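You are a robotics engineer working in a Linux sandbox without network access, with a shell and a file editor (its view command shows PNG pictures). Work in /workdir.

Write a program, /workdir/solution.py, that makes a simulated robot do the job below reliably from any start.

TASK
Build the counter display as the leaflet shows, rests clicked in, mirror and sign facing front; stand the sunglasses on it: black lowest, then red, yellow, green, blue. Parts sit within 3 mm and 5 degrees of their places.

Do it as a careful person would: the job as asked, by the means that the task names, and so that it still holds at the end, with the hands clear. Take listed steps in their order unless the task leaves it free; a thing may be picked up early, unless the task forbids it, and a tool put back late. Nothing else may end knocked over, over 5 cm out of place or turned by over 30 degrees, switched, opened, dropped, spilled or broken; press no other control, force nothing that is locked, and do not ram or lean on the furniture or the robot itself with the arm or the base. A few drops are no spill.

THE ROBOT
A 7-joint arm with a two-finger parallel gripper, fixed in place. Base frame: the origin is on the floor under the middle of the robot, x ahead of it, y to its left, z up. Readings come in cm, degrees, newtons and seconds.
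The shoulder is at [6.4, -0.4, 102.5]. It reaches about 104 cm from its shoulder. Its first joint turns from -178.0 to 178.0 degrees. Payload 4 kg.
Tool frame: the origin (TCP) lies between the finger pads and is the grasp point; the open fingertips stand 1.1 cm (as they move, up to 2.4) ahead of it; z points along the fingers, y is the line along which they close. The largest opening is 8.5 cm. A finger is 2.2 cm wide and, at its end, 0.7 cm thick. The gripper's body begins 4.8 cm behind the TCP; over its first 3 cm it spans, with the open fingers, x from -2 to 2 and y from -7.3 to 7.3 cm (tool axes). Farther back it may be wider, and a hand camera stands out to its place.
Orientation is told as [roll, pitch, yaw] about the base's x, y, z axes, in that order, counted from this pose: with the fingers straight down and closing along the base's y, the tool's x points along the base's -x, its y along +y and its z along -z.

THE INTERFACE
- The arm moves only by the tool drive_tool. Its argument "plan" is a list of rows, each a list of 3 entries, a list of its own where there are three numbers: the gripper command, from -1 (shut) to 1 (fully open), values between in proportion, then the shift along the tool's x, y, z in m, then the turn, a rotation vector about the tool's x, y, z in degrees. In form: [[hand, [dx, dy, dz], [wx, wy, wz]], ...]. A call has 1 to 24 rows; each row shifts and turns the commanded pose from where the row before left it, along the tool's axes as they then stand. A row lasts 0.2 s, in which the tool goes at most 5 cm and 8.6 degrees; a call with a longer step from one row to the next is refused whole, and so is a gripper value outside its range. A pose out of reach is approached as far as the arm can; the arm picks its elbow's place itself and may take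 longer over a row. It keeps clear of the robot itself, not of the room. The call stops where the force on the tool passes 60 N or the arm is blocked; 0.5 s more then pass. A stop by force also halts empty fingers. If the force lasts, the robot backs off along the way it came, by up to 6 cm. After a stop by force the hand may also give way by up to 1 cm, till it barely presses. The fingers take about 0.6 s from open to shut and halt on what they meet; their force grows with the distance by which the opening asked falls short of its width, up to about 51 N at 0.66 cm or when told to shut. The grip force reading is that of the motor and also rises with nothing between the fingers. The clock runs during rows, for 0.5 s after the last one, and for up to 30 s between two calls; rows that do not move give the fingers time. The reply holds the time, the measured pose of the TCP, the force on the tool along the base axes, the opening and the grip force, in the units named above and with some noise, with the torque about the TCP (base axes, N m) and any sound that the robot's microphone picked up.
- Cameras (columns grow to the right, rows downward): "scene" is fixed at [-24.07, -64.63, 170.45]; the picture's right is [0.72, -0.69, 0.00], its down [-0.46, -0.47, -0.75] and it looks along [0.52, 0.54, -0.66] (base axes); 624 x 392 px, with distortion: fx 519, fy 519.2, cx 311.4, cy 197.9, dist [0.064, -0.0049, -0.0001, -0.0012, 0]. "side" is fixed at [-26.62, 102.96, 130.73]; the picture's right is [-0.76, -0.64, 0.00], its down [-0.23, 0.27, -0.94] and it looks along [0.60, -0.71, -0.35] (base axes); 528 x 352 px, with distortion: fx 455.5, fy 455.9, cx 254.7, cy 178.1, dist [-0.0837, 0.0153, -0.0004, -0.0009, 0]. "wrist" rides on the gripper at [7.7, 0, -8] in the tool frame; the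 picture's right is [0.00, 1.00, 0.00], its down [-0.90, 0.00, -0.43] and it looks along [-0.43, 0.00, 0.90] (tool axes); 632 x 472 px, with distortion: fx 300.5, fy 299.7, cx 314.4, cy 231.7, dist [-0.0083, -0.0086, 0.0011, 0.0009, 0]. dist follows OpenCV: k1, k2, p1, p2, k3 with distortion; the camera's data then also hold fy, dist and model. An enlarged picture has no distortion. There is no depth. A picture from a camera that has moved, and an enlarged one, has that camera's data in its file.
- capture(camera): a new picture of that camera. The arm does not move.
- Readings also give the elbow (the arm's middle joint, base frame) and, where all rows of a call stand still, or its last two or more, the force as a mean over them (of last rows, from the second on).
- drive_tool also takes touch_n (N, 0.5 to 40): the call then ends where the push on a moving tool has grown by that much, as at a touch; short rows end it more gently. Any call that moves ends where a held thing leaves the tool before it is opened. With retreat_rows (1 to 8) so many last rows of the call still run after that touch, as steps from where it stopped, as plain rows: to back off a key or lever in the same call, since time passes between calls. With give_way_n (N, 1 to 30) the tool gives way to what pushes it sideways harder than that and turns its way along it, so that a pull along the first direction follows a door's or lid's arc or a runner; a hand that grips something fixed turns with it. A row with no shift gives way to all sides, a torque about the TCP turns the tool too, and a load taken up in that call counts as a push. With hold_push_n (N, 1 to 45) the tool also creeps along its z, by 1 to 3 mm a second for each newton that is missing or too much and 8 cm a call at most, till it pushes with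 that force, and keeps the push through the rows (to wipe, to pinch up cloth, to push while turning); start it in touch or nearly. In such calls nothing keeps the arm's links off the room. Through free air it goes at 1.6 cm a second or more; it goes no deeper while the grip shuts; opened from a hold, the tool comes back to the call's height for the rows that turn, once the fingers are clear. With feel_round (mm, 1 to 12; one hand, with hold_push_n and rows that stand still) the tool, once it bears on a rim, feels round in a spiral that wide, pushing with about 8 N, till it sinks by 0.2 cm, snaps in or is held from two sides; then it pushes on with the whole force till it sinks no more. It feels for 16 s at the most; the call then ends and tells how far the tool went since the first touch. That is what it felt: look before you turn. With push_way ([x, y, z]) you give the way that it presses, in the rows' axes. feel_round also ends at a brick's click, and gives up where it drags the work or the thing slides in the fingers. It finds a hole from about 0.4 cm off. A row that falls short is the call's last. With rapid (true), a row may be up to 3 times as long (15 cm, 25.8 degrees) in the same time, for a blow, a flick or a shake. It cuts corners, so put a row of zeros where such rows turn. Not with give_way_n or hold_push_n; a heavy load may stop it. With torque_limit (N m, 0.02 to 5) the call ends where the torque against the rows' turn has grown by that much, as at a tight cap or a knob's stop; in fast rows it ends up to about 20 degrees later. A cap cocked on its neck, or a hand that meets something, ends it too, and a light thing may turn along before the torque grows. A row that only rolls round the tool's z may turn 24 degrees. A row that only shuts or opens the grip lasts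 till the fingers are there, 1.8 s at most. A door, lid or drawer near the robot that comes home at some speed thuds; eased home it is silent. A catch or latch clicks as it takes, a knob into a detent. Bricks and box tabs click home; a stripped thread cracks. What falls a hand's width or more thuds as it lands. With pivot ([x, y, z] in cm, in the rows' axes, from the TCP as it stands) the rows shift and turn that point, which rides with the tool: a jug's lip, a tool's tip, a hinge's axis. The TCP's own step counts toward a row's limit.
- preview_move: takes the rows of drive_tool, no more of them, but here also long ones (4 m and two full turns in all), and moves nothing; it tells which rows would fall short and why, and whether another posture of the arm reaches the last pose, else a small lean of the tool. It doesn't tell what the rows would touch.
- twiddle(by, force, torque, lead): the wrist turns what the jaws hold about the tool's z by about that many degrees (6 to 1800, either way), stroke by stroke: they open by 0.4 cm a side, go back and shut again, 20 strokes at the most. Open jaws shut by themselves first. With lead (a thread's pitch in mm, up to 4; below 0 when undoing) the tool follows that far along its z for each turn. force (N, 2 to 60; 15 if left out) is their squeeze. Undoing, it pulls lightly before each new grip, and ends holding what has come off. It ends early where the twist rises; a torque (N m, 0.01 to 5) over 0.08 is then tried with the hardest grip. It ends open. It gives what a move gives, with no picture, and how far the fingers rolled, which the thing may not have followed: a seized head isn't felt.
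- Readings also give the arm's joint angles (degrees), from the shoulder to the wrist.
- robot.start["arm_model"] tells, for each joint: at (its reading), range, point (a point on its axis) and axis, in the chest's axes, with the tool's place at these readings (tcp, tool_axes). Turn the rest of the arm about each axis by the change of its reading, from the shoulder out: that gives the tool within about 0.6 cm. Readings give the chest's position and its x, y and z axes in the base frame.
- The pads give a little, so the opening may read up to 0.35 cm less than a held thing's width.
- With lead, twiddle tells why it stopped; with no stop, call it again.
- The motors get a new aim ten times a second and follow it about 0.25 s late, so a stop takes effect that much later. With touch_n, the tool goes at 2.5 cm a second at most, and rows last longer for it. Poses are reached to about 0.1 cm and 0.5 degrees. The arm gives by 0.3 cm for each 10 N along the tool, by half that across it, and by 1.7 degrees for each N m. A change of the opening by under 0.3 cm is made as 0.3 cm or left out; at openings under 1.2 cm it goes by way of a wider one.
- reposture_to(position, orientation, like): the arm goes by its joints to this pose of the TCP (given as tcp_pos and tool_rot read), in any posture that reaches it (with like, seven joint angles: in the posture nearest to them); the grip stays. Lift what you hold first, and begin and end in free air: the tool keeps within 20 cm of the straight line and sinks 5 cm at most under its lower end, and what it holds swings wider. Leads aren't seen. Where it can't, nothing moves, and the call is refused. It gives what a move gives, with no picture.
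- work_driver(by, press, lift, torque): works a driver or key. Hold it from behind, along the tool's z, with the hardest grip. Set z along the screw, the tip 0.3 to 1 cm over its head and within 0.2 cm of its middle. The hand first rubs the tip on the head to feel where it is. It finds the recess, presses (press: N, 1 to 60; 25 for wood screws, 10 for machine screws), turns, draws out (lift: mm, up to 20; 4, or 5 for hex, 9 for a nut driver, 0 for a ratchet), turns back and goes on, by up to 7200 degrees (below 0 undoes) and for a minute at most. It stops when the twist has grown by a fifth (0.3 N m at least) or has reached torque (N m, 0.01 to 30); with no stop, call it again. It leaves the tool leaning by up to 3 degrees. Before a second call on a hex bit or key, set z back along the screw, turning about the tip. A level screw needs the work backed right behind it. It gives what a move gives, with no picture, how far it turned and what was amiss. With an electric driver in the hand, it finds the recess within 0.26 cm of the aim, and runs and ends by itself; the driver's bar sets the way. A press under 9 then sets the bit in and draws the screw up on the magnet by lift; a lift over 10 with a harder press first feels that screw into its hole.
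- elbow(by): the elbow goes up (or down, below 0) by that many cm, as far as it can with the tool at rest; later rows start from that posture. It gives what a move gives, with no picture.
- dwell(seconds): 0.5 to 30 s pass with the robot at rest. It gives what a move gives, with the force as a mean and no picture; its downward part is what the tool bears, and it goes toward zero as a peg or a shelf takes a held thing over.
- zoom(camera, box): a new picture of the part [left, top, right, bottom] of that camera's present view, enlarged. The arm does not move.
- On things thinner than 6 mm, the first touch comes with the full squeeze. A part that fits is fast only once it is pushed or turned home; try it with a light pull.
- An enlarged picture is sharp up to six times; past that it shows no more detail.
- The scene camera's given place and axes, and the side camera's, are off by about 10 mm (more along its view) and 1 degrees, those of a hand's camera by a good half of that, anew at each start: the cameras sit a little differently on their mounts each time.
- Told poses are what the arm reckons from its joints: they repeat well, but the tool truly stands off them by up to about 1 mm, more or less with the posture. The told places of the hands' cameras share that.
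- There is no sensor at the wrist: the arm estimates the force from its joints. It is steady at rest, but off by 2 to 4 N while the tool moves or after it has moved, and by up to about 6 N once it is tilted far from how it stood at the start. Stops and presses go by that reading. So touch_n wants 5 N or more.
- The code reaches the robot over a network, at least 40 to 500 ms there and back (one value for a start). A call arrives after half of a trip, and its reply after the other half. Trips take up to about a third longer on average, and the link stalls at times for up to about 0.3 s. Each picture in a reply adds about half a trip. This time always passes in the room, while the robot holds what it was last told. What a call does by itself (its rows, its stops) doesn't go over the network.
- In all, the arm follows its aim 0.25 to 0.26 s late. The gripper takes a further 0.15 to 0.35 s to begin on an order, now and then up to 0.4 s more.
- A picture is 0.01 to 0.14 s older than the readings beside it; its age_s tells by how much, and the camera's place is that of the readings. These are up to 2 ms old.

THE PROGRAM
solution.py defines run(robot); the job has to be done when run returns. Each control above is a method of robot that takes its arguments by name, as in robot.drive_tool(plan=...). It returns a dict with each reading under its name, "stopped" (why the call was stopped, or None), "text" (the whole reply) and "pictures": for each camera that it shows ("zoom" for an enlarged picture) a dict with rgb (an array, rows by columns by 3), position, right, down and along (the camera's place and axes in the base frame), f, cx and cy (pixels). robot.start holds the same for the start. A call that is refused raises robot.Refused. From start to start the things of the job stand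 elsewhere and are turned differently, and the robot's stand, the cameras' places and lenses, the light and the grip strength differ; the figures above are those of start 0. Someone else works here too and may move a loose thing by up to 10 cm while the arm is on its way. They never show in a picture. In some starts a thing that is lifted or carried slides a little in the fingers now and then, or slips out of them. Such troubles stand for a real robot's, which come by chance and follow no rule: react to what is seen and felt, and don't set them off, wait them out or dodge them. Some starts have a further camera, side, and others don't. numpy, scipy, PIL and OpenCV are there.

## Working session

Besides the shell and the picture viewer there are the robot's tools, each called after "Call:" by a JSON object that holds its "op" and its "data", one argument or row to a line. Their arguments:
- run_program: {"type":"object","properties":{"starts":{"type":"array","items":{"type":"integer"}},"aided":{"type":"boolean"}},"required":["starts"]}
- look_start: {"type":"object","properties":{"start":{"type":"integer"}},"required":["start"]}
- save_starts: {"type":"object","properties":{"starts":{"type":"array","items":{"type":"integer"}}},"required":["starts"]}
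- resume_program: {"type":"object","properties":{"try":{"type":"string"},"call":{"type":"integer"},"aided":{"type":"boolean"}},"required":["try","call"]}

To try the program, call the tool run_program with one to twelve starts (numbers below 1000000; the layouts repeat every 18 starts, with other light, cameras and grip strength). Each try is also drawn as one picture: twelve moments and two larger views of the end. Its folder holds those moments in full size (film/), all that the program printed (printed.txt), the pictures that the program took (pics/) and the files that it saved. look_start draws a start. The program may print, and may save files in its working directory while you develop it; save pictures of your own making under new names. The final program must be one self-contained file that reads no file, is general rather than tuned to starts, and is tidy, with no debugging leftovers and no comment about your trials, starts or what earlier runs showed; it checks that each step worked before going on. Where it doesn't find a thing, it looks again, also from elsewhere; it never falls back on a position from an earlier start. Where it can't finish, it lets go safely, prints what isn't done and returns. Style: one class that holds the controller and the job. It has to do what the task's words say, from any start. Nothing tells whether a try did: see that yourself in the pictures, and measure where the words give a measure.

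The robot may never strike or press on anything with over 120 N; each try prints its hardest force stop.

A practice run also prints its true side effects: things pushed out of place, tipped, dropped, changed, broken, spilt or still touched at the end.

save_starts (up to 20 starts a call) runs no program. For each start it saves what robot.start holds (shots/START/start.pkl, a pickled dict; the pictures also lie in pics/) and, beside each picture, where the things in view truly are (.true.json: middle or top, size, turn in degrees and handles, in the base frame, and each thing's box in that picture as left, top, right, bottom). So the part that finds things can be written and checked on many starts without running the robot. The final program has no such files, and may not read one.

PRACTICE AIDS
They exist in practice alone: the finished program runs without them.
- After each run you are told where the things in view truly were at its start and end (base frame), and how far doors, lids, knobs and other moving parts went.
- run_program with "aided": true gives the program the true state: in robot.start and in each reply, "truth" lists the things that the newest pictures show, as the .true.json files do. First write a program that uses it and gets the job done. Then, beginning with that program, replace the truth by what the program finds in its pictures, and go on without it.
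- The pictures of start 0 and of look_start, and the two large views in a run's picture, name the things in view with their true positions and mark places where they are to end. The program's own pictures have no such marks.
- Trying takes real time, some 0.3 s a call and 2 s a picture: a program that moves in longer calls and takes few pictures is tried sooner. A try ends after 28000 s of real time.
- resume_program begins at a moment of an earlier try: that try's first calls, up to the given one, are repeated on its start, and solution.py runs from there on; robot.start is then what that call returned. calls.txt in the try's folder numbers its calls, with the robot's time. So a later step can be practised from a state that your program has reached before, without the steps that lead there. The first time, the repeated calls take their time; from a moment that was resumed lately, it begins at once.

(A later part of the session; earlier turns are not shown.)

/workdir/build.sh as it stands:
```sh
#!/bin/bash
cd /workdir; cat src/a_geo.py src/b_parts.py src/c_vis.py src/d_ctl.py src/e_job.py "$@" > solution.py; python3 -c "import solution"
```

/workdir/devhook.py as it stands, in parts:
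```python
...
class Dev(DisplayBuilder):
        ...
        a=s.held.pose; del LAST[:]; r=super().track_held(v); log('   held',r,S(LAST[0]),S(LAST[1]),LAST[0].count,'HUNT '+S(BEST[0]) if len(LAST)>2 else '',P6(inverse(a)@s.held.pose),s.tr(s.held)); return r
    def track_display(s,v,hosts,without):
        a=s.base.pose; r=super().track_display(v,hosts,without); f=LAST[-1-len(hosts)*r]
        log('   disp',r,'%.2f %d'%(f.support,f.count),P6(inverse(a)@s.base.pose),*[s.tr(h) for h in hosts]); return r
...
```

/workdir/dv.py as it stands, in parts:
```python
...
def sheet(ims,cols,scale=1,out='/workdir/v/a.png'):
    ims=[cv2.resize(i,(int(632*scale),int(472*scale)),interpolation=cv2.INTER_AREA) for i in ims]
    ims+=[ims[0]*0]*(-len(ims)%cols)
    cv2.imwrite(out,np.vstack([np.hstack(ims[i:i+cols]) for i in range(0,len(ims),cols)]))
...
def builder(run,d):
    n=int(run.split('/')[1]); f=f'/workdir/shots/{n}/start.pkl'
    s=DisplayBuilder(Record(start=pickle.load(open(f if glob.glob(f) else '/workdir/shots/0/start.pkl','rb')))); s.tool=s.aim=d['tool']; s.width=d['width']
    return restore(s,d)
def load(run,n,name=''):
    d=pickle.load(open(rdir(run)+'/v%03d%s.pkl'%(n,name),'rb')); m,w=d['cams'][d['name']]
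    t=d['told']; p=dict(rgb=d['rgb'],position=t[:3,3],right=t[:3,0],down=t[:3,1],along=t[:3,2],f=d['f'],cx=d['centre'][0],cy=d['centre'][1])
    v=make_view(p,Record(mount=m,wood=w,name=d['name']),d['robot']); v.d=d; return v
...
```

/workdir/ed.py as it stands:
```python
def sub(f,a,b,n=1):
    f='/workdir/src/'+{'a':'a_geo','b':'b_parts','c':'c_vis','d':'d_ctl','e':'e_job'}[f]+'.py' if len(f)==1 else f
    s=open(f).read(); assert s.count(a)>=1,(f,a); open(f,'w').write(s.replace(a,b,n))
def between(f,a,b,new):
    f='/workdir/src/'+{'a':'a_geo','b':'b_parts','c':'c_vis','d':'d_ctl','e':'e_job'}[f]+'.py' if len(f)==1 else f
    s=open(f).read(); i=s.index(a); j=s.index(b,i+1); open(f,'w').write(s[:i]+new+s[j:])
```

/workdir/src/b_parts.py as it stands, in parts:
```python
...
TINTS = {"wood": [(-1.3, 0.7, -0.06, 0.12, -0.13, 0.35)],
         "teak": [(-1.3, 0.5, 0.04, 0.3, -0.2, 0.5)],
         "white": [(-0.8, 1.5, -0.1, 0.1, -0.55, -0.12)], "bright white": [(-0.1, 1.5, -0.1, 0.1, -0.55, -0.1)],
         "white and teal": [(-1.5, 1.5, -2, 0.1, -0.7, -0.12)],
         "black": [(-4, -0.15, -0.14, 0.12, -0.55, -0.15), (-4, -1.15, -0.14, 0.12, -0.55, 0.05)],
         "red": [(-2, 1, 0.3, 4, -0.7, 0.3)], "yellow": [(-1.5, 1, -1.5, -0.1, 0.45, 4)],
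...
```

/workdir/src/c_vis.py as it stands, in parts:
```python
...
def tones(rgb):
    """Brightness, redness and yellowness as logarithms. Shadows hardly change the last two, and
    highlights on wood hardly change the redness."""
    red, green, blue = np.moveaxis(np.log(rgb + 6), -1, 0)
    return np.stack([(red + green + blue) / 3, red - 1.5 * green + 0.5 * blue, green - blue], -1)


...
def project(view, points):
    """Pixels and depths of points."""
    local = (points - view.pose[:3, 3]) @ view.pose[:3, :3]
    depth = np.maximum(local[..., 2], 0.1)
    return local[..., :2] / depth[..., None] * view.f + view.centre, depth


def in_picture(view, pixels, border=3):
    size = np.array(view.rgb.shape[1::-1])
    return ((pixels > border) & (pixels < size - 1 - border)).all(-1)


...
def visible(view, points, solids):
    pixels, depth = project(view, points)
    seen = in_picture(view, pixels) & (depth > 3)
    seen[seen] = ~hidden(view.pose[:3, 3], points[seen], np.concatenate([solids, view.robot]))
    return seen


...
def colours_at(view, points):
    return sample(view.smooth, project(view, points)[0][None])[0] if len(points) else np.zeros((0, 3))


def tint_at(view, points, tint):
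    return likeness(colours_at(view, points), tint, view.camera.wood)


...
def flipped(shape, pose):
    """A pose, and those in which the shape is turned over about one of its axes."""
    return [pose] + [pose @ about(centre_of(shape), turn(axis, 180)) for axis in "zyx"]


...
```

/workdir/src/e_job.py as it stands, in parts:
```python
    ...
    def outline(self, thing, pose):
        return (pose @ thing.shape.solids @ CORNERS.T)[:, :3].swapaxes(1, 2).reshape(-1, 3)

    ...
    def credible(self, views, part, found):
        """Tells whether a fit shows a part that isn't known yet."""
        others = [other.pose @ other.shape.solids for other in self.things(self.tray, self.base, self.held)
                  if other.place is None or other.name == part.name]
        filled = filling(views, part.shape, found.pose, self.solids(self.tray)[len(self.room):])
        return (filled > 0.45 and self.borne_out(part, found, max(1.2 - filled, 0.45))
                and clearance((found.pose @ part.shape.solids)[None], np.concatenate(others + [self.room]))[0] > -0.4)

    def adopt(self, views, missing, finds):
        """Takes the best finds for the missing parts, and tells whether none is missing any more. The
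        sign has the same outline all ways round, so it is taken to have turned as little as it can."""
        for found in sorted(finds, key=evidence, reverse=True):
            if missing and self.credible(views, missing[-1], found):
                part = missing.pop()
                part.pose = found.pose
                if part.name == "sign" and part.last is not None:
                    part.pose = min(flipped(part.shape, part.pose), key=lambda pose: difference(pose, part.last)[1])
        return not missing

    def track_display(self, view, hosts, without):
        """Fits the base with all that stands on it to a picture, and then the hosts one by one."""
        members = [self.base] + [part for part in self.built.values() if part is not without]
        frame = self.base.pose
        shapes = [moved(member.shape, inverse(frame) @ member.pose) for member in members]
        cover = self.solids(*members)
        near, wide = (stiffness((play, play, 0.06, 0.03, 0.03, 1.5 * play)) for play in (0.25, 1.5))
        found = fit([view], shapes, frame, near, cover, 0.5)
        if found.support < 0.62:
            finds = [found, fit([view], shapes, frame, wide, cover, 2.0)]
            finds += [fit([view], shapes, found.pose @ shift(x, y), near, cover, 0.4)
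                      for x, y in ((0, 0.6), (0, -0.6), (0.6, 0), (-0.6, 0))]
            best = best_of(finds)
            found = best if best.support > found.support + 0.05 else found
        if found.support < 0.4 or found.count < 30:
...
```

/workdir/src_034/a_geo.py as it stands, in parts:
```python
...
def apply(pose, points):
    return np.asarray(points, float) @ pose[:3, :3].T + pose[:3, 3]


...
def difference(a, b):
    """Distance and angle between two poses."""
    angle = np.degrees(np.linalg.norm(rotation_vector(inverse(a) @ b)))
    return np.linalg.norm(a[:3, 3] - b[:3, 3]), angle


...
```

```bash
cd /workdir && sed -n 401,800p src/e_job.py; ls runs | tail -5
```

```text
        placing, place_tilts = self.access(part, self.seat(place), known.place_tilts, True)
        if self.blocked(place, part):
            placing += np.inf
        stages = self.stages(part) if staged else []
        setting = np.array([placing + [0 if grip.final else 25 for grip in known.grips]]
                           + [self.access(part, pose, placing=True)[0] for pose, _ in stages])
        onward = np.r_[0, np.full(len(stages), np.inf)]
        if stages:
            retaking = np.array([self.access(part, pose)[0] for _, pose in stages])
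            for _ in range(3):
                onward[1:] = ((own + retaking[:, None] + setting).min(2) + 12 + onward).min(1)
        totals = own + taking + setting + onward[:, None]
        index, grip = np.unravel_index(np.argmin(totals), totals.shape)
        if not np.isfinite(totals[index, grip]):
            return None
        move = Record(part=part, grip=known.grips[grip], cost=totals[index, grip], pick_tilt=pick_tilts[grip],
                      place=place, place_tilt=place_tilts[grip])
        if index:
            move.place, move.place_tilt, (move.stage, move.outcome) = None, 0, stages[index - 1]
        return move

    def in_the_way(self, part):
        """Tells whether a part reaches into the room that the display takes."""
        room = self.base.pose @ boxes((-14.5, 14.5, -10, 10, 0, 30))
        return clearance((part.pose @ part.shape.solids)[None], room)[0] < 0

    def choose(self, place):
        """The best next move toward filling a place. A part that has fallen onto the display comes
        first, since the next one might shut it in."""
        name, number = place
        parts = [self.built[place]] if place in self.built else [
            part for part in self.parts if part.name == name and part.place is None
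            and part.pose is not None and part.colour in (None, GLASSES_ORDER[number])]
        fallen = [part for part in parts if self.in_the_way(part)]
        for group, staged in itertools.product((fallen, parts), (False, True)):
            moves = [move for move in (self.plan(part, place, staged) for part in group) if move]
            best = min(moves, key=lambda move: move.cost, default=None)
            if best and (staged or best.grip.final):
                return best
        return None

    # ------------------------------------------------------------------------ handling

    def approach(self, move):
        """Brings the open fingers round the part, as long as it is seen to be where it was."""
        part, grip = move.part, move.grip
        hold = self.tool_for(part, grip, move.pick_tilt, False)
        self.opening = grip.width + grip.spread
        if not self.travel(self.eased(part.pose @ hold @ shift(0, 0, -5.5))):
            self.doubt = self.tool[:3, 3]
            return False
        expected = part.pose
        if not self.recognise([self.look_at(part, expected)], part, [expected], 0.7):
            self.doubt = part.pose[:3, 3]
            part.failed.append(grip)
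            return False
        if max(np.divide(difference(expected, part.pose), (0.6, 5))) > 1:
            return False
        goal, free = part.pose @ hold, self.force
        if self.follow([self.eased(goal @ shift(0, 0, -back)) for back in (4.5, 2.5, 0)], pace=0.8, touch_n=9):
            self.settle(goal)
        self.unload(free)
        if difference(self.tool, goal)[0] < 0.45 and self.in_place(part):
            return True
        self.back_off(move)
        return False

    def in_place(self, part):
        """Tells whether a part that lies free is still between the fingers."""
        if any(difference(part.pose, self.tray.pose @ home)[0] < 1 for home in part.kind.homes) or part.place:
            return True
        expected = part.pose
        return (self.recognise([self.look_at(part, expected)], part, [expected])
                and max(np.divide(difference(expected, part.pose), (0.5, 5))) < 1)

    def pick(self, move):
        """Takes the part and draws it clear. Tells whether it is in the hand."""
        part, grip = move.part, move.grip
        if not self.approach(move):
            return False
        move.origin = part.pose
        self.set_opening(0.0)
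        if 0.5 * grip.width < self.width < 1.2 * grip.width + 0.15:
            self.take_over(part, grip)
            if self.draw_out(part):
                return True
        self.release(grip.width + min(grip.spread, 1.1))
        self.back_off(move)
        return False

    def draw_out(self, part):
        """Draws the held part clear of where it stood, rocking it if it sticks."""
        top = self.tool[2, 3] + part.kind.lift
        for rock in (0, 4, -8, 8, -8, 8, -8):
            raised = shift(0, 0, min(top - self.tool[2, 3], 0.5 if rock else np.inf)) @ self.aim
            self.follow([self.eased(raised @ turn("y", rock))], pace=0.5, touch_n=14)
            if self.tool[2, 3] > top - 0.4 or self.hand_empty():
                return True
        return False

    def back_off(self, move):
        """Gives up a grip that has not worked."""
        move.part.failed.append(move.grip)
        self.doubt = move.part.pose[:3, 3]
        self.withdraw()

    def hand_empty(self):
        return self.width < 0.12

    def take_over(self, part, grip):
        """Counts the part as held: flat between the pads, and along them where it was seen."""
        offset = untwist(inverse(self.tool) @ self.pose_of(part) @ grip.pose)
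        self.held, part.pose = part, twist(offset * (1, 0, 1, 0, 1, 0)) @ inverse(grip.pose)
        self.built.pop(part.place, None)
        part.place = None

    def release(self, opening):
        part = self.held
        if part:
            pose, self.held = self.pose_of(part), None
            self.put(part, pose)
        self.set_opening(opening)

    def withdraw(self):
        """Draws the open fingers back along themselves."""
        self.follow([self.eased(self.aim @ shift(0, 0, -back)) for back in (2.5, 5)], pace=0.8, touch_n=12)

    def goal_of(self, move):
        return self.seat(move.place) if move.place else move.stage

    def carry_pose(self, move, height):
        """The tool's pose with the held part at this height over its goal."""
        tilt = about((0, 0, move.part.kind.nose), turn("y", -move.place_tilt))
        return shift(0, 0, height) @ self.goal_of(move) @ tilt @ inverse(move.part.pose)

    def height_left(self, move):
        return self.tool[2, 3] - self.carry_pose(move, 0)[2, 3]

    def line_up(self, move, heights):
        """Brings the held part over its goal, by sight of both. Tells whether that has worked."""
        part = move.part
        for height in heights:
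            if self.hand_empty() or (not self.travel(self.eased(self.carry_pose(move, part.kind.entry + height)))
                                     and self.stopped):
                return False
            views = [self.look_at(part, self.pose_of(part), self.goal_of(move), margin=2 + height)]
            if move.place:
                self.track_display(views[0], self.hosts(move.place), part)
            seen = self.track_held(views + self.far_views(part, self.pose_of(part), self.goal_of(move)))
        return seen

    def hover(self, move, aside=np.eye(4)):
        """Brings the part just over its seat, or beside it. Gives the force in free air."""
        pose, free = aside @ self.carry_pose(move, move.part.kind.entry + 0.5), self.force
        if not self.follow([pose], pace=0.6, touch_n=8):
            return free
        self.settle(pose)
        return self.force

    def touch_down(self, move, aside=np.eye(4)):
        self.follow([aside @ self.carry_pose(move, -0.25)], pace=0.3, touch_n=7)

    def lower(self, move):
        """Lowers the part until it bears on something, and feels for its seat if it is not in it yet.
        Tells whether it is in, and gives the force in free air."""
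        free, caught = self.hover(move), move.part.kind.caught
        self.touch_down(move)
        if self.height_left(move) > caught and not self.hand_empty() and "snap" not in self.heard:
            self.run_rows([self.aim] * 3, hold_push_n=9, feel_round=3.5, push_way=(-self.aim[2, :3]).tolist())
        return -0.5 < self.height_left(move) < caught or "snap" in self.heard, free

    def thread(self, move):
        """Sets the mirror on the posts just behind their slots, slides it along itself until its
        notches drop over them, and draws it forward into the slots, the end farther from the hand
        first. Tells whether it is in, and gives the force in free air."""
        goal, near = self.goal_of(move), np.copysign(1, move.grip.contact[1])
        lead = about((0, 8.2 * near, 1.4), turn("x", 0.5 * near) @ turn("z", -0.3 * near))
        aside = goal @ shift(0.55) @ lead @ inverse(goal)
        free = self.hover(move, aside)
        self.touch_down(move, aside)
        if self.height_left(move) > 3.1:
            self.wipe(goal[:3, 1], [0.1] * 6 + [-0.1] * 12, 0.8)
        if self.height_left(move) > 3.1:
            return False, free
        return self.height_left(move) < 1.7 or self.wipe(goal[:3, 0], [-0.1] * 18, 0.17), free

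    def wipe(self, way, steps, enough):
        """Bears down lightly on the mirror and slides it step by step, following it down where it
        drops. Tells whether both of its ends have sunk enough."""
        def ends():
            return apply(self.pose_of(self.held), [(0, -8.2, 1.4), (0, 8.2, 1.4)])[:, 2]

        self.lift(-0.3, pace=0.3)
        start, level = ends(), self.tool[2, 3]
        for step in steps:
            self.run_rows([shift(*step * way) @ self.aim])
            while level - self.tool[2, 3] > 0.1 and (start - ends()).min() < 1.2:
                drop, level = level - self.tool[2, 3], self.tool[2, 3]
                self.lift(-drop, pace=0.3)
            if (start - ends()).min() > enough or self.hand_empty():
                return not self.hand_empty()
        return False

    def press(self, free, limit):
        """Presses down, harder and harder, until something clicks."""
        for _ in range(8):
            load = self.force[2] - free[2]
            if "snap" in self.heard or load > limit - 3:
                break
            self.lift(-min(0.6, (limit - load) / 24), pace=0.3)
        return "snap" in self.heard

    def set_upright(self, move):
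        """Loosens the grip so that the part slides home, and pushes it upright if it went in tilted."""
        part, grip, tilt = move.part, move.grip, move.place_tilt
        contact = apply(self.pose_of(part), grip.contact)
        push = apply(self.goal_of(move) @ shift(0.2), grip.contact) - contact
        self.release(grip.width + grip.play)
        if tilt > 3 and move.place == ("mirror", 0):
            self.follow([self.eased(shift(*push[:2], 0) @ self.aim)], pace=0.3, touch_n=8)
            self.follow([self.eased(shift(-0.3, 0, 2.3) @ self.aim)], pace=0.6)
        self.put(part, self.goal_of(move))

    def insert(self, move):
        """Sets the held part into its place or on its stage, and lets go of it once it is in."""
        part, self.heard = move.part, ""
        for attempt in range(6):
            if not self.line_up(move, (2.2, 0.6)[attempt % 2:]):
                if self.hand_empty():
                    return False
                self.lift(1.5, pace=0.5)
                continue
            inside, free = self.thread(move) if move.place == ("mirror", 0) else self.lower(move)
            if self.hand_empty():
                return False
            if inside:
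                if move.place and part.name == "rest":
                    part.clicked = self.press(free, 42)
                self.unload(free)
                self.set_upright(move)
                self.withdraw()
                return True
            self.unload(free)
            self.lift(part.kind.entry + 0.6 - self.height_left(move), pace=0.5)
        return False

    def put_back(self, move):
        """Sets the held part down where it was taken from."""
        move.place, move.place_tilt = None, move.pick_tilt
        move.stage = move.outcome = move.origin
        if not self.insert(move) and not self.hand_empty():
            self.follow([self.carry_pose(move, 0)], pace=0.3, touch_n=7)
            self.set_upright(move)
            self.withdraw()
        move.part.failed.append(move.grip)

    def carry_out(self, move):
        """Makes a move. Tells whether it has brought the part into a place on the display."""
        part = move.part
        if not self.pick(move):
            return False
        if not self.insert(move) and not self.hand_empty():
            self.put_back(move)
        if self.held:
            self.lose(part)
            self.set_opening(3.0)
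        elif move.place:
            self.built[move.place], part.place, part.sits = part, move.place, False
        else:
            part.pose, self.doubt = move.outcome, move.outcome[:3, 3]
        return part.place is not None

    def push_home(self, part):
        """Presses a rest that stands in its socket with the shut fingertips until it clicks."""
        tips = self.pose_of(part) @ shift(-0.5, 0, 1.9 + tip_ahead(0))
        self.opening = 0.0
        choices = [tips @ turn("z", heading) @ DOWN for heading in (180, 0)]
        goal = max(choices, key=lambda pose: self.gaps([shift(0, 0, 3) @ pose])[0])
        self.travel(shift(0, 0, 3) @ goal)
        self.heard, free = "", self.force
        self.follow([shift(0, 0, -0.3) @ goal], pace=0.4, touch_n=8)
        part.clicked = self.press(free, 54)
        self.unload(free)
        self.lift(4)

    def seated(self, place, views, thorough=False):
        """Tells whether the pictures show the part of this place in its seat; None if they don't
        show it at all."""
        part, seat = self.built[place], self.seat(place)
        finds = [self.sighting(views, part, shift(0, 0, rise) @ seat, (0.3, 0.3, 0.25, 2, 2, 2))
                 for rise in (0, 0.7 * part.kind.entry)]
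        if thorough:
            finds.append(hunt(views, part.shape, seat, level_stiffness((0.8, 0.8, 0.8, 5, 12, 5), part.shape, seat),
                              self.solids(part)))
        found = best_of(finds)
        if not self.borne_out(part, found):
            return None
        part.pose = found.pose
        middle = part.shape.edges.reshape(-1, 3).mean(0)
        distance = np.linalg.norm(apply(found.pose, middle) - apply(seat, middle))
        if distance > 0.28 or difference(found.pose, seat)[1] > 4.5:
            return False
        part.pose = fit(views, [part.shape], seat, stiffness(part.kind.slack), self.solids(part), 0.3).pose
        return True

    def check(self, place):
        """Looks at a part that has just been set in, from more sides if in doubt, and presses a rest
        that has not clicked."""
        part = self.built[place]
        view = self.look_at(part, part.pose, margin=3)
        self.track_display(view, self.hosts(place), part)
        verdict = self.seated(place, [view] + self.far_views(part, part.pose))
        if not verdict:
            points = self.outline(part, self.seat(place))
            views = self.look_round(points.mean(0), np.ptp(points, axis=0) / 2 + 2, 22)
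            verdict = self.seated(place, views + self.far_views(part, part.pose), True)
        if verdict is None:
            self.lose(part)
        elif verdict and part.name == "rest" and not part.clicked:
            self.push_home(part)
        part.sits = bool(verdict)
        return part.sits

    # ------------------------------------------------------------------------ the job

    def inspect(self):
        """Looks over the parts that stand loosely on the display: they may have been knocked since."""
        views = self.look_round(apply(self.base.pose, (0, 0, 12)), (15, 10, 12), 36)
        self.track_display(views[1], [], None)
        carriers = [host.place for place in self.built for host in self.hosts(place)]
        for place in [place for place in self.built if place[0] != "rest" and place not in carriers]:
            if not self.seated(place, views):
                self.check(place)

    def open_places(self):
        return [place for place in PLACES if place not in self.built or not self.built[place].sits]

    def fill(self):
        """Fills the open places in their order, with as many tries as it takes, within reason.
        Tells whether there is a part in each."""
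        tries = dict.fromkeys(PLACES, 12)
        while True:
            while self.doubt is not None:
                self.clear_doubt()
            place = next((place for place in self.open_places() if tries[place] > 0 or place not in self.built), None)
            if place is None or tries[place] <= 0:
                return place is None
            move = self.choose(place)
            tries[place] -= 1 if move else 4
            if move is None:
                self.take_stock(self.overview())
            elif self.carry_out(move):
                self.check(place)

    def build(self):
        """Does the job, as far as it can be done."""
        if not any(self.survey() for _ in range(3)):
            return
        for _ in range(3):
            if not self.fill():
                return
            self.inspect()
            if not self.open_places():
                return

    def finish(self):
        """Sets down what may still be in the hand, and draws the hand clear of the work."""
        if self.held:
            self.lift(self.tray.pose[2, 3] - self.tool[2, 3], pace=0.5, touch_n=7)
            self.release(self.width + 0.85)
            self.withdraw()
        if self.tray.pose is not None:
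            self.travel(self.eased(self.tray.pose @ shift(-8, 0, 40) @ turn("z", attitude(self.aim)[1]) @ DOWN))


def run(robot):
    builder = DisplayBuilder(robot)
    try:
        builder.build()
    except robot.Refused as refusal:
        print("The robot refused a move:", refusal)
    builder.finish()
    undone = builder.open_places()
    if undone:
        print("Not done:", ", ".join(f"{name} {number + 1}" for name, number in undone))
034_start32
034_start33
034_start34
034_start35
035_start25
```

```bash
cd /workdir && ./build.sh && rm -f log.txt moves.txt && wc -l solution.py && python3 -m pyflakes solution.py 2>&1 | head; awk 'length>120' solution.py | wc -l
```

```text
1949 solution.py
python3.13: No module named pyflakes
6
```

Call:
{"op": "run_program", "data": {
  "starts": [36]
}}

```text
start 36: the program ran to its end; ended at 735 s after 512 calls; force stops 0; side effects: none; picture: runs/036_start36/film.png
truly, at the start (base frame, cm): stepped side middle [50.1, 21.2, 84.3], turned -90.0 degrees; stepped side middle [50.1, -6.2, 84.3], turned -90.0 degrees; display shelf middle [34.8, 35.5, 75.6], turned -90.0 degrees; black display sunglasses middle [53.1, -17.7, 77.3], turned -90.0 degrees; display shelf middle [40.8, 35.5, 75.6], turned -90.0 degrees; red display sunglasses middle [35.1, -17.7, 77.3], turned -90.0 degrees; display shelf middle [46.8, 35.5, 75.6], turned -90.0 degrees; yellow display sunglasses middle [59.1, -17.7, 77.3], turned -90.0 degrees; display shelf middle [52.8, 35.5, 75.6], turned -90.0 degrees; green display sunglasses middle [41.1, -17.7, 77.3], turned -90.0 degrees; display shelf middle [58.8, 35.5, 75.6], turned -90.0 degrees; blue display sunglasses middle [47.1, -17.7, 77.3], turned -90.0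 degrees; display mirror middle [64.8, -21.0, 80.5], turned -90.0 degrees; name sign middle [64.8, 35.5, 76.7], turned -90.0 degrees; nose rest middle [35.3, -30.5, 77.6], turned -90.0 degrees; nose rest middle [41.3, -30.5, 77.6], turned -90.0 degrees
truly, at the end (base frame, cm): stepped side middle [51.2, 15.8, 84.7], turned -90.0 degrees; stepped side middle [51.2, -0.7, 84.7], turned -90.0 degrees; display shelf middle [50.2, 7.5, 84.4], turned -90.0 degrees; black display sunglasses middle [40.2, 7.5, 81.4], turned -90.0 degrees; display shelf middle [55.0, 7.5, 87.2], turned -90.0 degrees; red display sunglasses middle [44.9, 7.5, 84.2], turned -89.0 degrees; display shelf middle [40.6, 7.6, 78.8], turned -90.0 degrees; yellow display sunglasses middle [49.7, 7.5, 87.0], turned -90.0 degrees; display shelf middle [59.8, 7.5, 90.0], turned -90.0 degrees; green display sunglasses middle [54.5, 7.6, 89.8], turned -90.0 degrees; display shelf middle [45.4, 7.5, 81.6], turned -90.0 degrees; blue display sunglasses middle [59.4, 7.5, 92.6], turned -89.0 degrees; display mirror middle [63.2, 7.5, 95.8], turned -90.0 degrees; name sign middle [37.1, 7.6, 77.1], turned -90.0 degrees; nose rest middle [40.5, 7.6, 80.8], turned -90.0 degrees; nose rest middle [45.3, 7.5, 83.6], turned -90.0 degrees
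```

View /workdir/runs/036_start36/film.png

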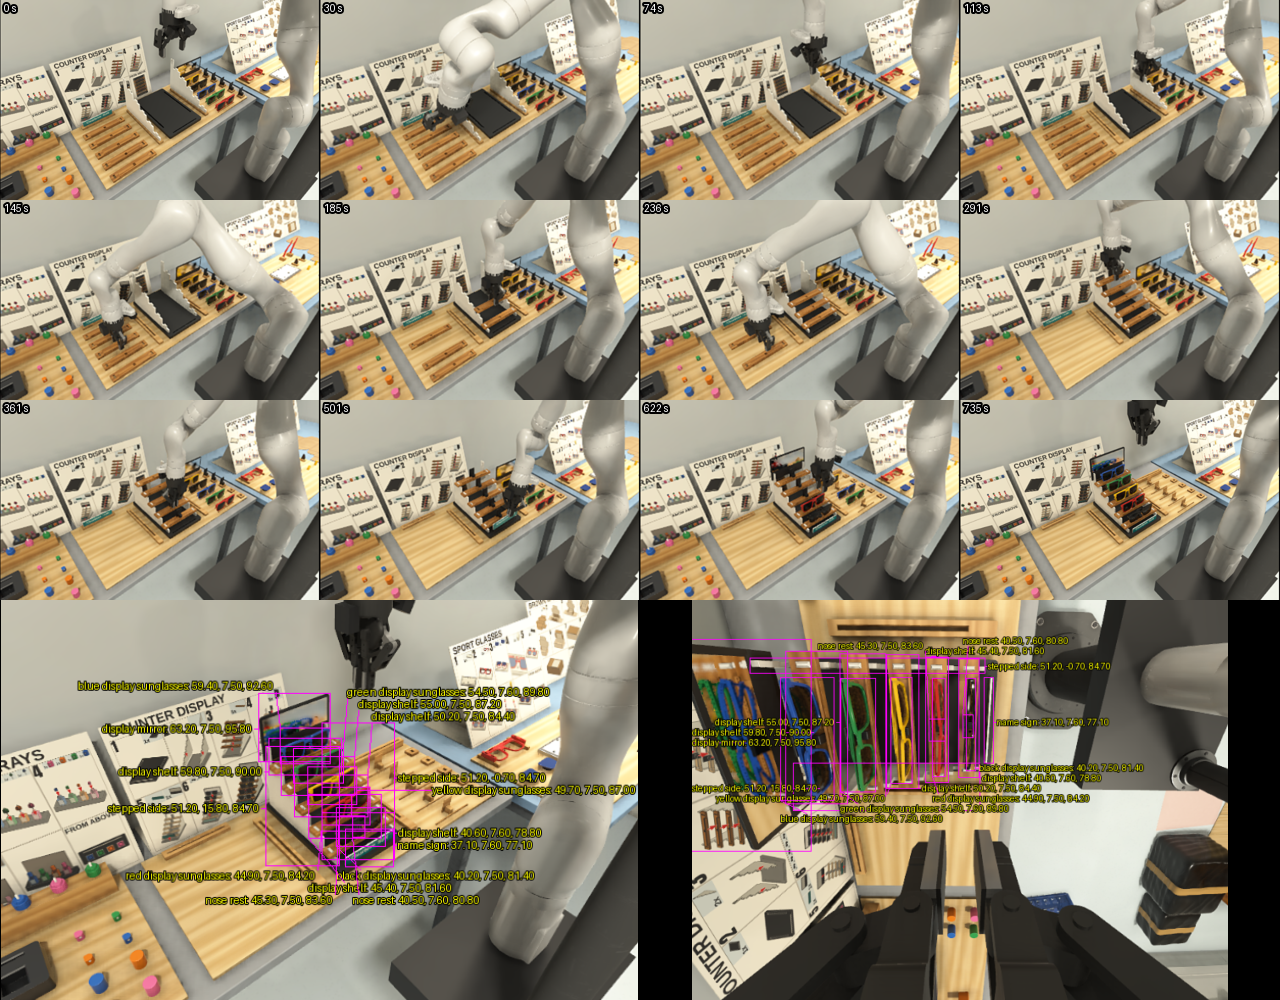

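```bash
cd /workdir && cp -r src src_036 && cp solution.py solution_036.py && ls runs/036_start36 && cat runs/036_start36/printed.txt; cat resume.py; cat dv.py; cat lg.sh
```

```text
calls.txt
film
film.png
pics
printed.txt
solution.py

import glob
def rdir(run): return glob.glob('/workdir/runs/%s'%run.replace('/','_start'))[0]
def restore(s,d):
    s.tray.pose,s.base.pose,s.room,s.opening=d['tray'],d['base'],d['room'],d['opening']
    for c in [s.wrist,*s.cameras.values()]:
        if c.name in d['cams']: c.mount,c.wood=d['cams'][c.name]
    s.built={}; s.held=None
    for p,(n,c,pose,place,h),k in zip(s.parts,d['parts'],d['clicked']):
        p.pose,p.place,p.clicked=pose,place,k
        if place: s.built[place]=p; p.sits=True
        if h: s.held=p; p.pose=inverse(d['tool'])@pose
    return s

def resumed(robot,run,t):
    n=int(run.split('/')[1]); real=robot.start
    class R:
        start=pickle.load(open(f'/workdir/shots/{n}/start.pkl' if n<18 else rdir(run)+'/start.pkl','rb'))
        def __getattr__(s,k): return getattr(robot,k)
    s=Dev(R()); s.read(real); d=pickle.load(open(rdir(run)+'/s_%d.pkl'%t,'rb')); restore(s,d); s.robot.n=d['call']
    s.cameras={k:c for k,c in s.cameras.items() if k in d['cams']}
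    return s
SHOTS=[]
def snap(s,part,label,cams=('side',),margin=3):
    for c in cams:
        v=DisplayBuilder.__mro__[1].look(s,s.outline(part,s.pose_of(part)),margin,s.cameras.get(c))
        im=v.rgb[:,:,::-1].copy(); cv2.putText(im,label,(5,25),0,.8,(0,255,0),2); SHOTS.append(cv2.resize(im,(420,290),interpolation=cv2.INTER_AREA))
    ims=SHOTS+[SHOTS[0]*0]*(-len(SHOTS)%3)
    cv2.imwrite('sheet.png',np.vstack([np.hstack(ims[i:i+3]) for i in range(0,len(ims),3)]))
def guarded(f):
    def run(robot):
        global _run
        _run=f; _devrun(robot)
    return run
_devrun=run
"""dev helpers"""
import pickle,sys,json,glob
exec(''.join(open('/workdir/src/'+f).read() for f in ('a_geo.py','b_parts.py','c_vis.py','d_ctl.py','e_job.py')))
np.set_printoptions(precision=2,suppress=True,linewidth=170)
MODELS={k:v.shape for k,v in KINDS.items()}
MID=[(50.1,7.5),(55,12.5),(50,2.5),(60,17.5),(50,12.5),(60,12.5),(60,22.5),(45,17.5),(60,7.5),(60,12.5),(55,12.5),(50,2.5),(50,2.5),(65,7.5),(50,12.5),(55,12.5),(60,12.5),(60,17.5)]
def P6(T): return '[%.2f %.2f %.2f | %.1f %.1f %.1f]'%(*T[:3,3],*Rotation.from_matrix(T[:3,:3]).as_euler('xyz',degrees=True))
def sheet(ims,cols,scale=1,out='/workdir/v/a.png'):
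    ims=[cv2.resize(i,(int(632*scale),int(472*scale)),interpolation=cv2.INTER_AREA) for i in ims]
    ims+=[ims[0]*0]*(-len(ims)%cols)
    cv2.imwrite(out,np.vstack([np.hstack(ims[i:i+cols]) for i in range(0,len(ims),cols)]))
def rdir(run): return glob.glob('/workdir/runs/%s'%run.replace('/','_start'))[0]
def restore(s,d):
    s.tray.pose,s.base.pose,s.room,s.opening=d['tray'],d['base'],d['room'],d['opening']
    for c in [s.wrist,*s.cameras.values()]:
        if c.name in d['cams']: c.mount,c.wood=d['cams'][c.name]
    s.built={}; s.held=None
    for p,(n,c,pose,place,h),k in zip(s.parts,d['parts'],d['clicked']):
        p.pose,p.place,p.clicked=pose,place,k
        if place: s.built[place]=p
        if h: s.held=p; p.pose=inverse(d['tool'])@pose
    return s
def builder(run,d):
    n=int(run.split('/')[1]); f=f'/workdir/shots/{n}/start.pkl'
    s=DisplayBuilder(Record(start=pickle.load(open(f if glob.glob(f) else '/workdir/shots/0/start.pkl','rb')))); s.tool=s.aim=d['tool']; s.width=d['width']
    return restore(s,d)
def load(run,n,name=''):
    d=pickle.load(open(rdir(run)+'/v%03d%s.pkl'%(n,name),'rb')); m,w=d['cams'][d['name']]
    t=d['told']; p=dict(rgb=d['rgb'],position=t[:3,3],right=t[:3,0],down=t[:3,1],along=t[:3,2],f=d['f'],cx=d['centre'][0],cy=d['centre'][1])
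    v=make_view(p,Record(mount=m,wood=w,name=d['name']),d['robot']); v.d=d; return v
def state(run,t): return builder(run,pickle.load(open(rdir(run)+'/s_%d.pkl'%t,'rb')))
def draw(v,s,things=None,im=None,col=(255,0,255)):
    im=v.rgb[:,:,::-1].copy() if im is None else im
    for t in things or s.things(s.tray):
        P,_=edge_samples(v,t.shape,s.pose_of(t),s.solids(),4)
        for q in project(v,apply(s.pose_of(t),P))[0]: cv2.circle(im,tuple(int(round(a*16)) for a in q),9,col,-1,cv2.LINE_AA,4)
    return im
def show(items,cols=3,scale=.75,over=False):
    ims=[]
    for run,n,name in items:
        v=load(run,n,name); im=draw(v,builder(run,v.d)) if over else v.rgb[:,:,::-1].copy()
        cv2.putText(im,'%s %d%s'%(run,n,name),(5,22),0,.7,(0,255,0),2); ims.append(im)
    sheet(ims,cols,scale)
def nominal(n):
    s=DisplayBuilder(Record(start=pickle.load(open(f'/workdir/shots/{n}/start.pkl','rb'))))
    K=shift(MID[n][0]+.25,MID[n][1],74.92); s.set_kit(K,K)
    for p,i in zip([p for p in s.parts if p.name=='glasses'],(3,0,4,1,2)): p.pose=K@p.kind.homes[i]
    for i,p in enumerate(p for p in s.parts if p.name=='shelf'): p.pose=K@shift(-15.5+6*i,28,0)
    return s
def weights(v,s,p,pose):
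    im=cv2.resize(v.rgb[:,:,::-1].copy(),None,fx=1,fy=1)
    for it in gather([v],[p.shape],pose,s.solids(p),.1):
        for q,w in zip(it.pixels,edge_pull(it,pose,.02)[2]): cv2.circle(im,tuple(int(round(a*16)) for a in q),20,(0,int(255*w),int(255*(1-w))),-1,cv2.LINE_AA,4)
    return im
#!/bin/bash
# lg.sh RUN START PATTERN [N]
grep -v "far s" /workdir/runs/$1_start$2/log.txt | sed -n "/$3/,\$p" | cut -c1-${5:-200} | head -${4:-40}
```

```bash
cd /workdir && grep -n "MOVE.*sign" -A14 runs/034_start19/log.txt | cut -c1-150 | head -30; cat > t.py <<'EOF'
from dv import *
ims=[]
for run in ('034/19','034/23','034/30'):
    for n in range(1,9):
        v=load(run,n); s=builder(run,v.d)
        d=load(run,12).d; s2=builder(run,d)
        p=[p for p in s2.parts if p.name=='sign'][0]
        v.pose=v.told@s2.wrist.mount
        px,dep=project(v,s2.outline(p,p.pose))
        if in_picture(v,px).all():
            lo=np.maximum(px.min(0)-20,0).astype(int); hi=(px.max(0)+20).astype(int)
            c=v.rgb[lo[1]:hi[1],lo[0]:hi[0],::-1]; k=min(400/c.shape[1],300/c.shape[0]); c=cv2.resize(c,None,fx=k,fy=k)
            im=np.zeros((300,400,3),np.uint8); im[:c.shape[0],:c.shape[1]]=c[:300,:400]; ims.append(im)
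print(len(ims)); sheet(ims[:9],3,.6)
EOF
python3 t.py
```

```text
346:MOVE t586 c405 sign 0 from [14.52 28.02 0.10 | -0.0 -0.0 0.0] grip 0.3 [ 0.   -2.34  2.67] dir [ 0.    0.21 -0.98] cam [-0. -1. -0.] tilts 9 0 cos
347-   v82 t592 c407 q [  24   58   -9   52    2   56 -118] w 2.39
348-   seen sign True 0.84/0.77 134 [0.00 0.00 0.00 | 0.0 0.1 -0.1] TRUE[ 0.16 -0.16  0.04] y-90 t0
349-   picked True w 0.28 F [ 0.8 -0.2  1.3]
350-   v83 t605 c414 q [ -4  28 -13 120 -11  32 -88] w 0.28
351-   disp True 0.60 790 [0.01 -0.02 -0.00 | 0.0 0.0 0.0]
352-   far scene 0.70 1414 [-0.09 -0.14 -0.1 ]
353-   far side 0.70 1483 [-0.04 -0.11 -0.09]
354-   held True 0.77/0.68 0.80/0.75 231  [-0.05 0.02 0.06 | 0.5 0.0 0.0] TRUE[ 0.08 -0.05  0.04] y-90 t0
355-   v84 t608 c418 q [ -4  30 -13 121 -11  28 -87] w 0.28
356-   disp True 0.65 553 [-0.03 -0.04 -0.01 | 0.0 0.0 -0.0]
357-   far scene 0.69 1304 [-0.06 -0.13 -0.07]
358-   far side 0.69 1432 [-0.01 -0.1  -0.07]
359-   held True 0.81/0.73 0.83/0.78 248  [-0.03 -0.00 0.04 | 0.1 -0.1 -0.0] TRUE[ 0.15 -0.08  0.02] y-90 t0
360-   lowered left -0.07 F [1.1 0.7 2.6] lat [ 0.09 -0.01]
9
```

View /workdir/v/a.png

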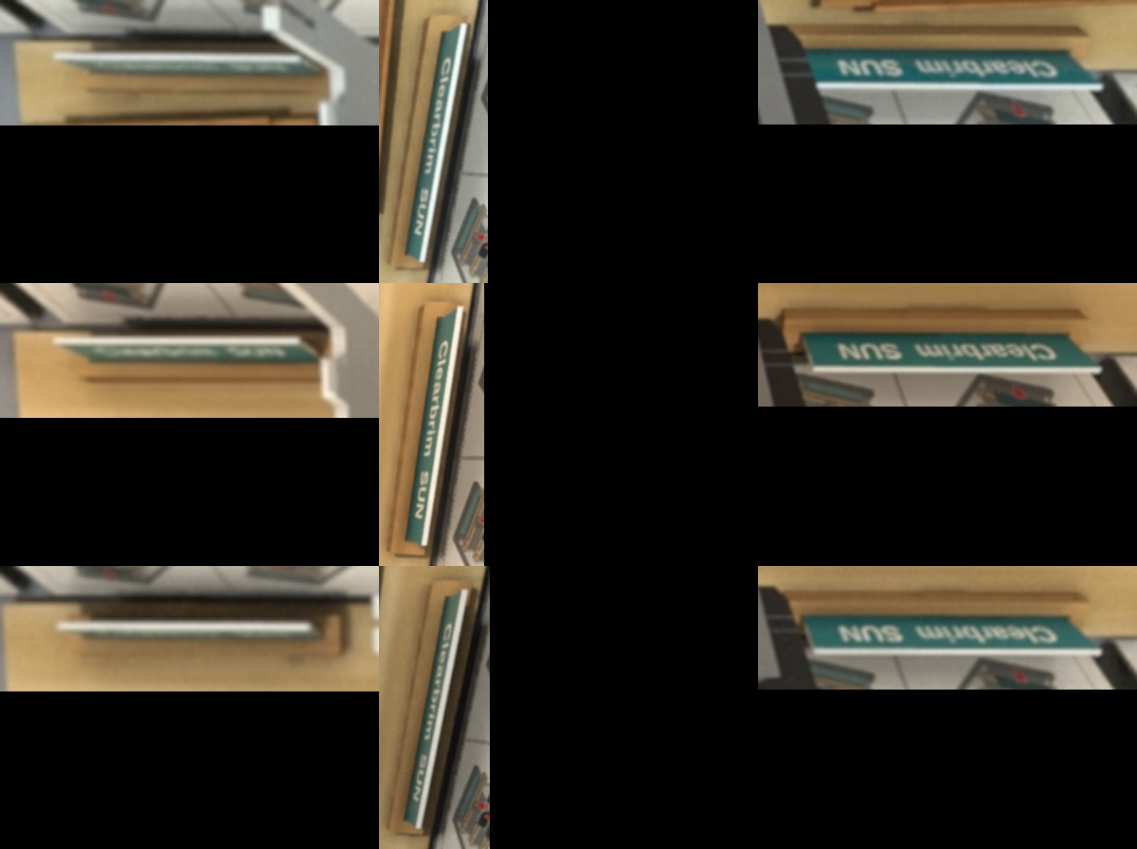

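```bash
cd /workdir && cat > t.py <<'EOF'
from ed import *
between('e','    def adopt(self, views, missing, finds):','    def track_display(','''    def adopt(self, views, missing, finds):
        """Takes the best finds for the missing parts, and tells whether none is missing any more."""
        for found in sorted(finds, key=evidence, reverse=True):
            if missing and self.credible(views, missing[-1], found):
                part = missing.pop()
                part.pose = self.right_way_round(views, part, found.pose)
        return not missing

    def right_way_round(self, views, part, pose):
        """The outlines of the sign and the mirror don't tell their fronts from their backs. They are
        taken not to have swapped ends in falling, and the sign's front is told by its colour."""
        def teal_in_front(pose):
            solids, total = np.concatenate([self.solids(part), pose @ part.shape.solids]), 0.0
            for view, side in itertools.product(views, (-1, 1)):
                points = apply(pose, list(itertools.product([0.16 * side], range(-6, 7), (0.5, 1.7, 2.9))))
                total -= side * (tint_at(view, points[visible(view, points, solids)], TINTS["teal"]) - 0.35).sum()
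            return total

        if part.name not in ("sign", "mirror"):
            return pose
        last = self.tray.pose if part.last is None else part.last
        ways = flipped(part.shape, pose)[:2 if part.name == "mirror" else 4]
        return max((way for way in ways if way[:3, 1] @ last[:3, 1] >= 0), key=teal_in_front)

''')
sub('b','''         "white and teal": [(-1.5, 1.5, -2, 0.1, -0.7, -0.12)],''','''         "white and teal": [(-1.5, 1.5, -2, 0.1, -0.7, -0.12)], "teal": [(-2.5, 1, -3, -0.2, -0.9, -0.12)],''')
EOF
python3 t.py; cat ed.py; cat > t.py <<'EOF'
from dv import *
for run in ('034/19','034/23','034/30','034/21','034/26'):
    views=[load(run,n) for n in range(2,8)]
    s2=builder(run,load(run,12).d); p=[p for p in s2.parts if p.name=='sign'][0]
    for v in views: v.pose=v.told@s2.wrist.mount; v.camera.wood=s2.wrist.wood
    pts=apply(p.pose,list(itertools.product([-0.16], range(-6, 7), (1.7, 2.9))))
    T=np.concatenate([tones(colours_at(v,pts[visible(v,pts,s2.solids())]))-s2.wrist.wood for v in views])
    print(run,np.percentile(T,[10,50,90],axis=0).round(2).tolist(), [np.round(difference(p.pose,s2.right_way_round(views,p,q))[1]) for q in flipped(p.shape,p.pose)])
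EOF
python3 t.py
```

```text
def sub(f,a,b,n=1):
    f='/workdir/src/'+{'a':'a_geo','b':'b_parts','c':'c_vis','d':'d_ctl','e':'e_job'}[f]+'.py' if len(f)==1 else f
    s=open(f).read(); assert s.count(a)>=1,(f,a); open(f,'w').write(s.replace(a,b,n))
def between(f,a,b,new):
    f='/workdir/src/'+{'a':'a_geo','b':'b_parts','c':'c_vis','d':'d_ctl','e':'e_job'}[f]+'.py' if len(f)==1 else f
    s=open(f).read(); i=s.index(a); j=s.index(b,i+1); open(f,'w').write(s[:i]+new+s[j:])
034/19 [[-0.38, -0.33, -0.25], [-0.21, -0.21, -0.25], [-0.05, -0.13, -0.24]] [np.float64(0.0), np.float64(0.0), np.float64(0.0), np.float64(0.0)]
034/23 [[-0.35, -0.39, -0.26], [-0.23, -0.26, -0.25], [-0.01, -0.14, -0.24]] [np.float64(0.0), np.float64(0.0), np.float64(0.0), np.float64(0.0)]
034/30 [[-0.28, -0.24, -0.26], [-0.1, -0.17, -0.25], [0.03, -0.11, -0.23]] [np.float64(180.0), np.float64(180.0), np.float64(180.0), np.float64(180.0)]
034/21 [[-0.35, -0.37, -0.27], [-0.22, -0.26, -0.26], [-0.03, -0.14, -0.25]] [np.float64(0.0), np.float64(0.0), np.float64(0.0), np.float64(0.0)]
034/26 [[-0.36, -0.41, -0.26], [-0.24, -0.31, -0.25], [-0.03, -0.17, -0.24]] [np.float64(0.0), np.float64(0.0), np.float64(0.0), np.float64(0.0)]
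```

```bash
cd /workdir && python3 - <<'EOF'
from ed import *
sub('b','"teal": [(-2.5, 1, -3, -0.2, -0.9, -0.12)]','"teal": [(-2.5, 1, -3, -0.11, -0.9, -0.1)]')
EOF
python3 t.py && ./build.sh devhook.py drops.py && rm -f log.txt moves.txt
```

```text
034/19 [[-0.38, -0.33, -0.25], [-0.21, -0.21, -0.25], [-0.05, -0.13, -0.24]] [np.float64(0.0), np.float64(0.0), np.float64(0.0), np.float64(0.0)]
034/23 [[-0.35, -0.39, -0.26], [-0.23, -0.26, -0.25], [-0.01, -0.14, -0.24]] [np.float64(0.0), np.float64(0.0), np.float64(0.0), np.float64(0.0)]
034/30 [[-0.28, -0.24, -0.26], [-0.1, -0.17, -0.25], [0.03, -0.11, -0.23]] [np.float64(0.0), np.float64(0.0), np.float64(0.0), np.float64(0.0)]
034/21 [[-0.35, -0.37, -0.27], [-0.22, -0.26, -0.26], [-0.03, -0.14, -0.25]] [np.float64(0.0), np.float64(0.0), np.float64(0.0), np.float64(0.0)]
034/26 [[-0.36, -0.41, -0.26], [-0.24, -0.31, -0.25], [-0.03, -0.17, -0.24]] [np.float64(0.0), np.float64(0.0), np.float64(0.0), np.float64(0.0)]
```

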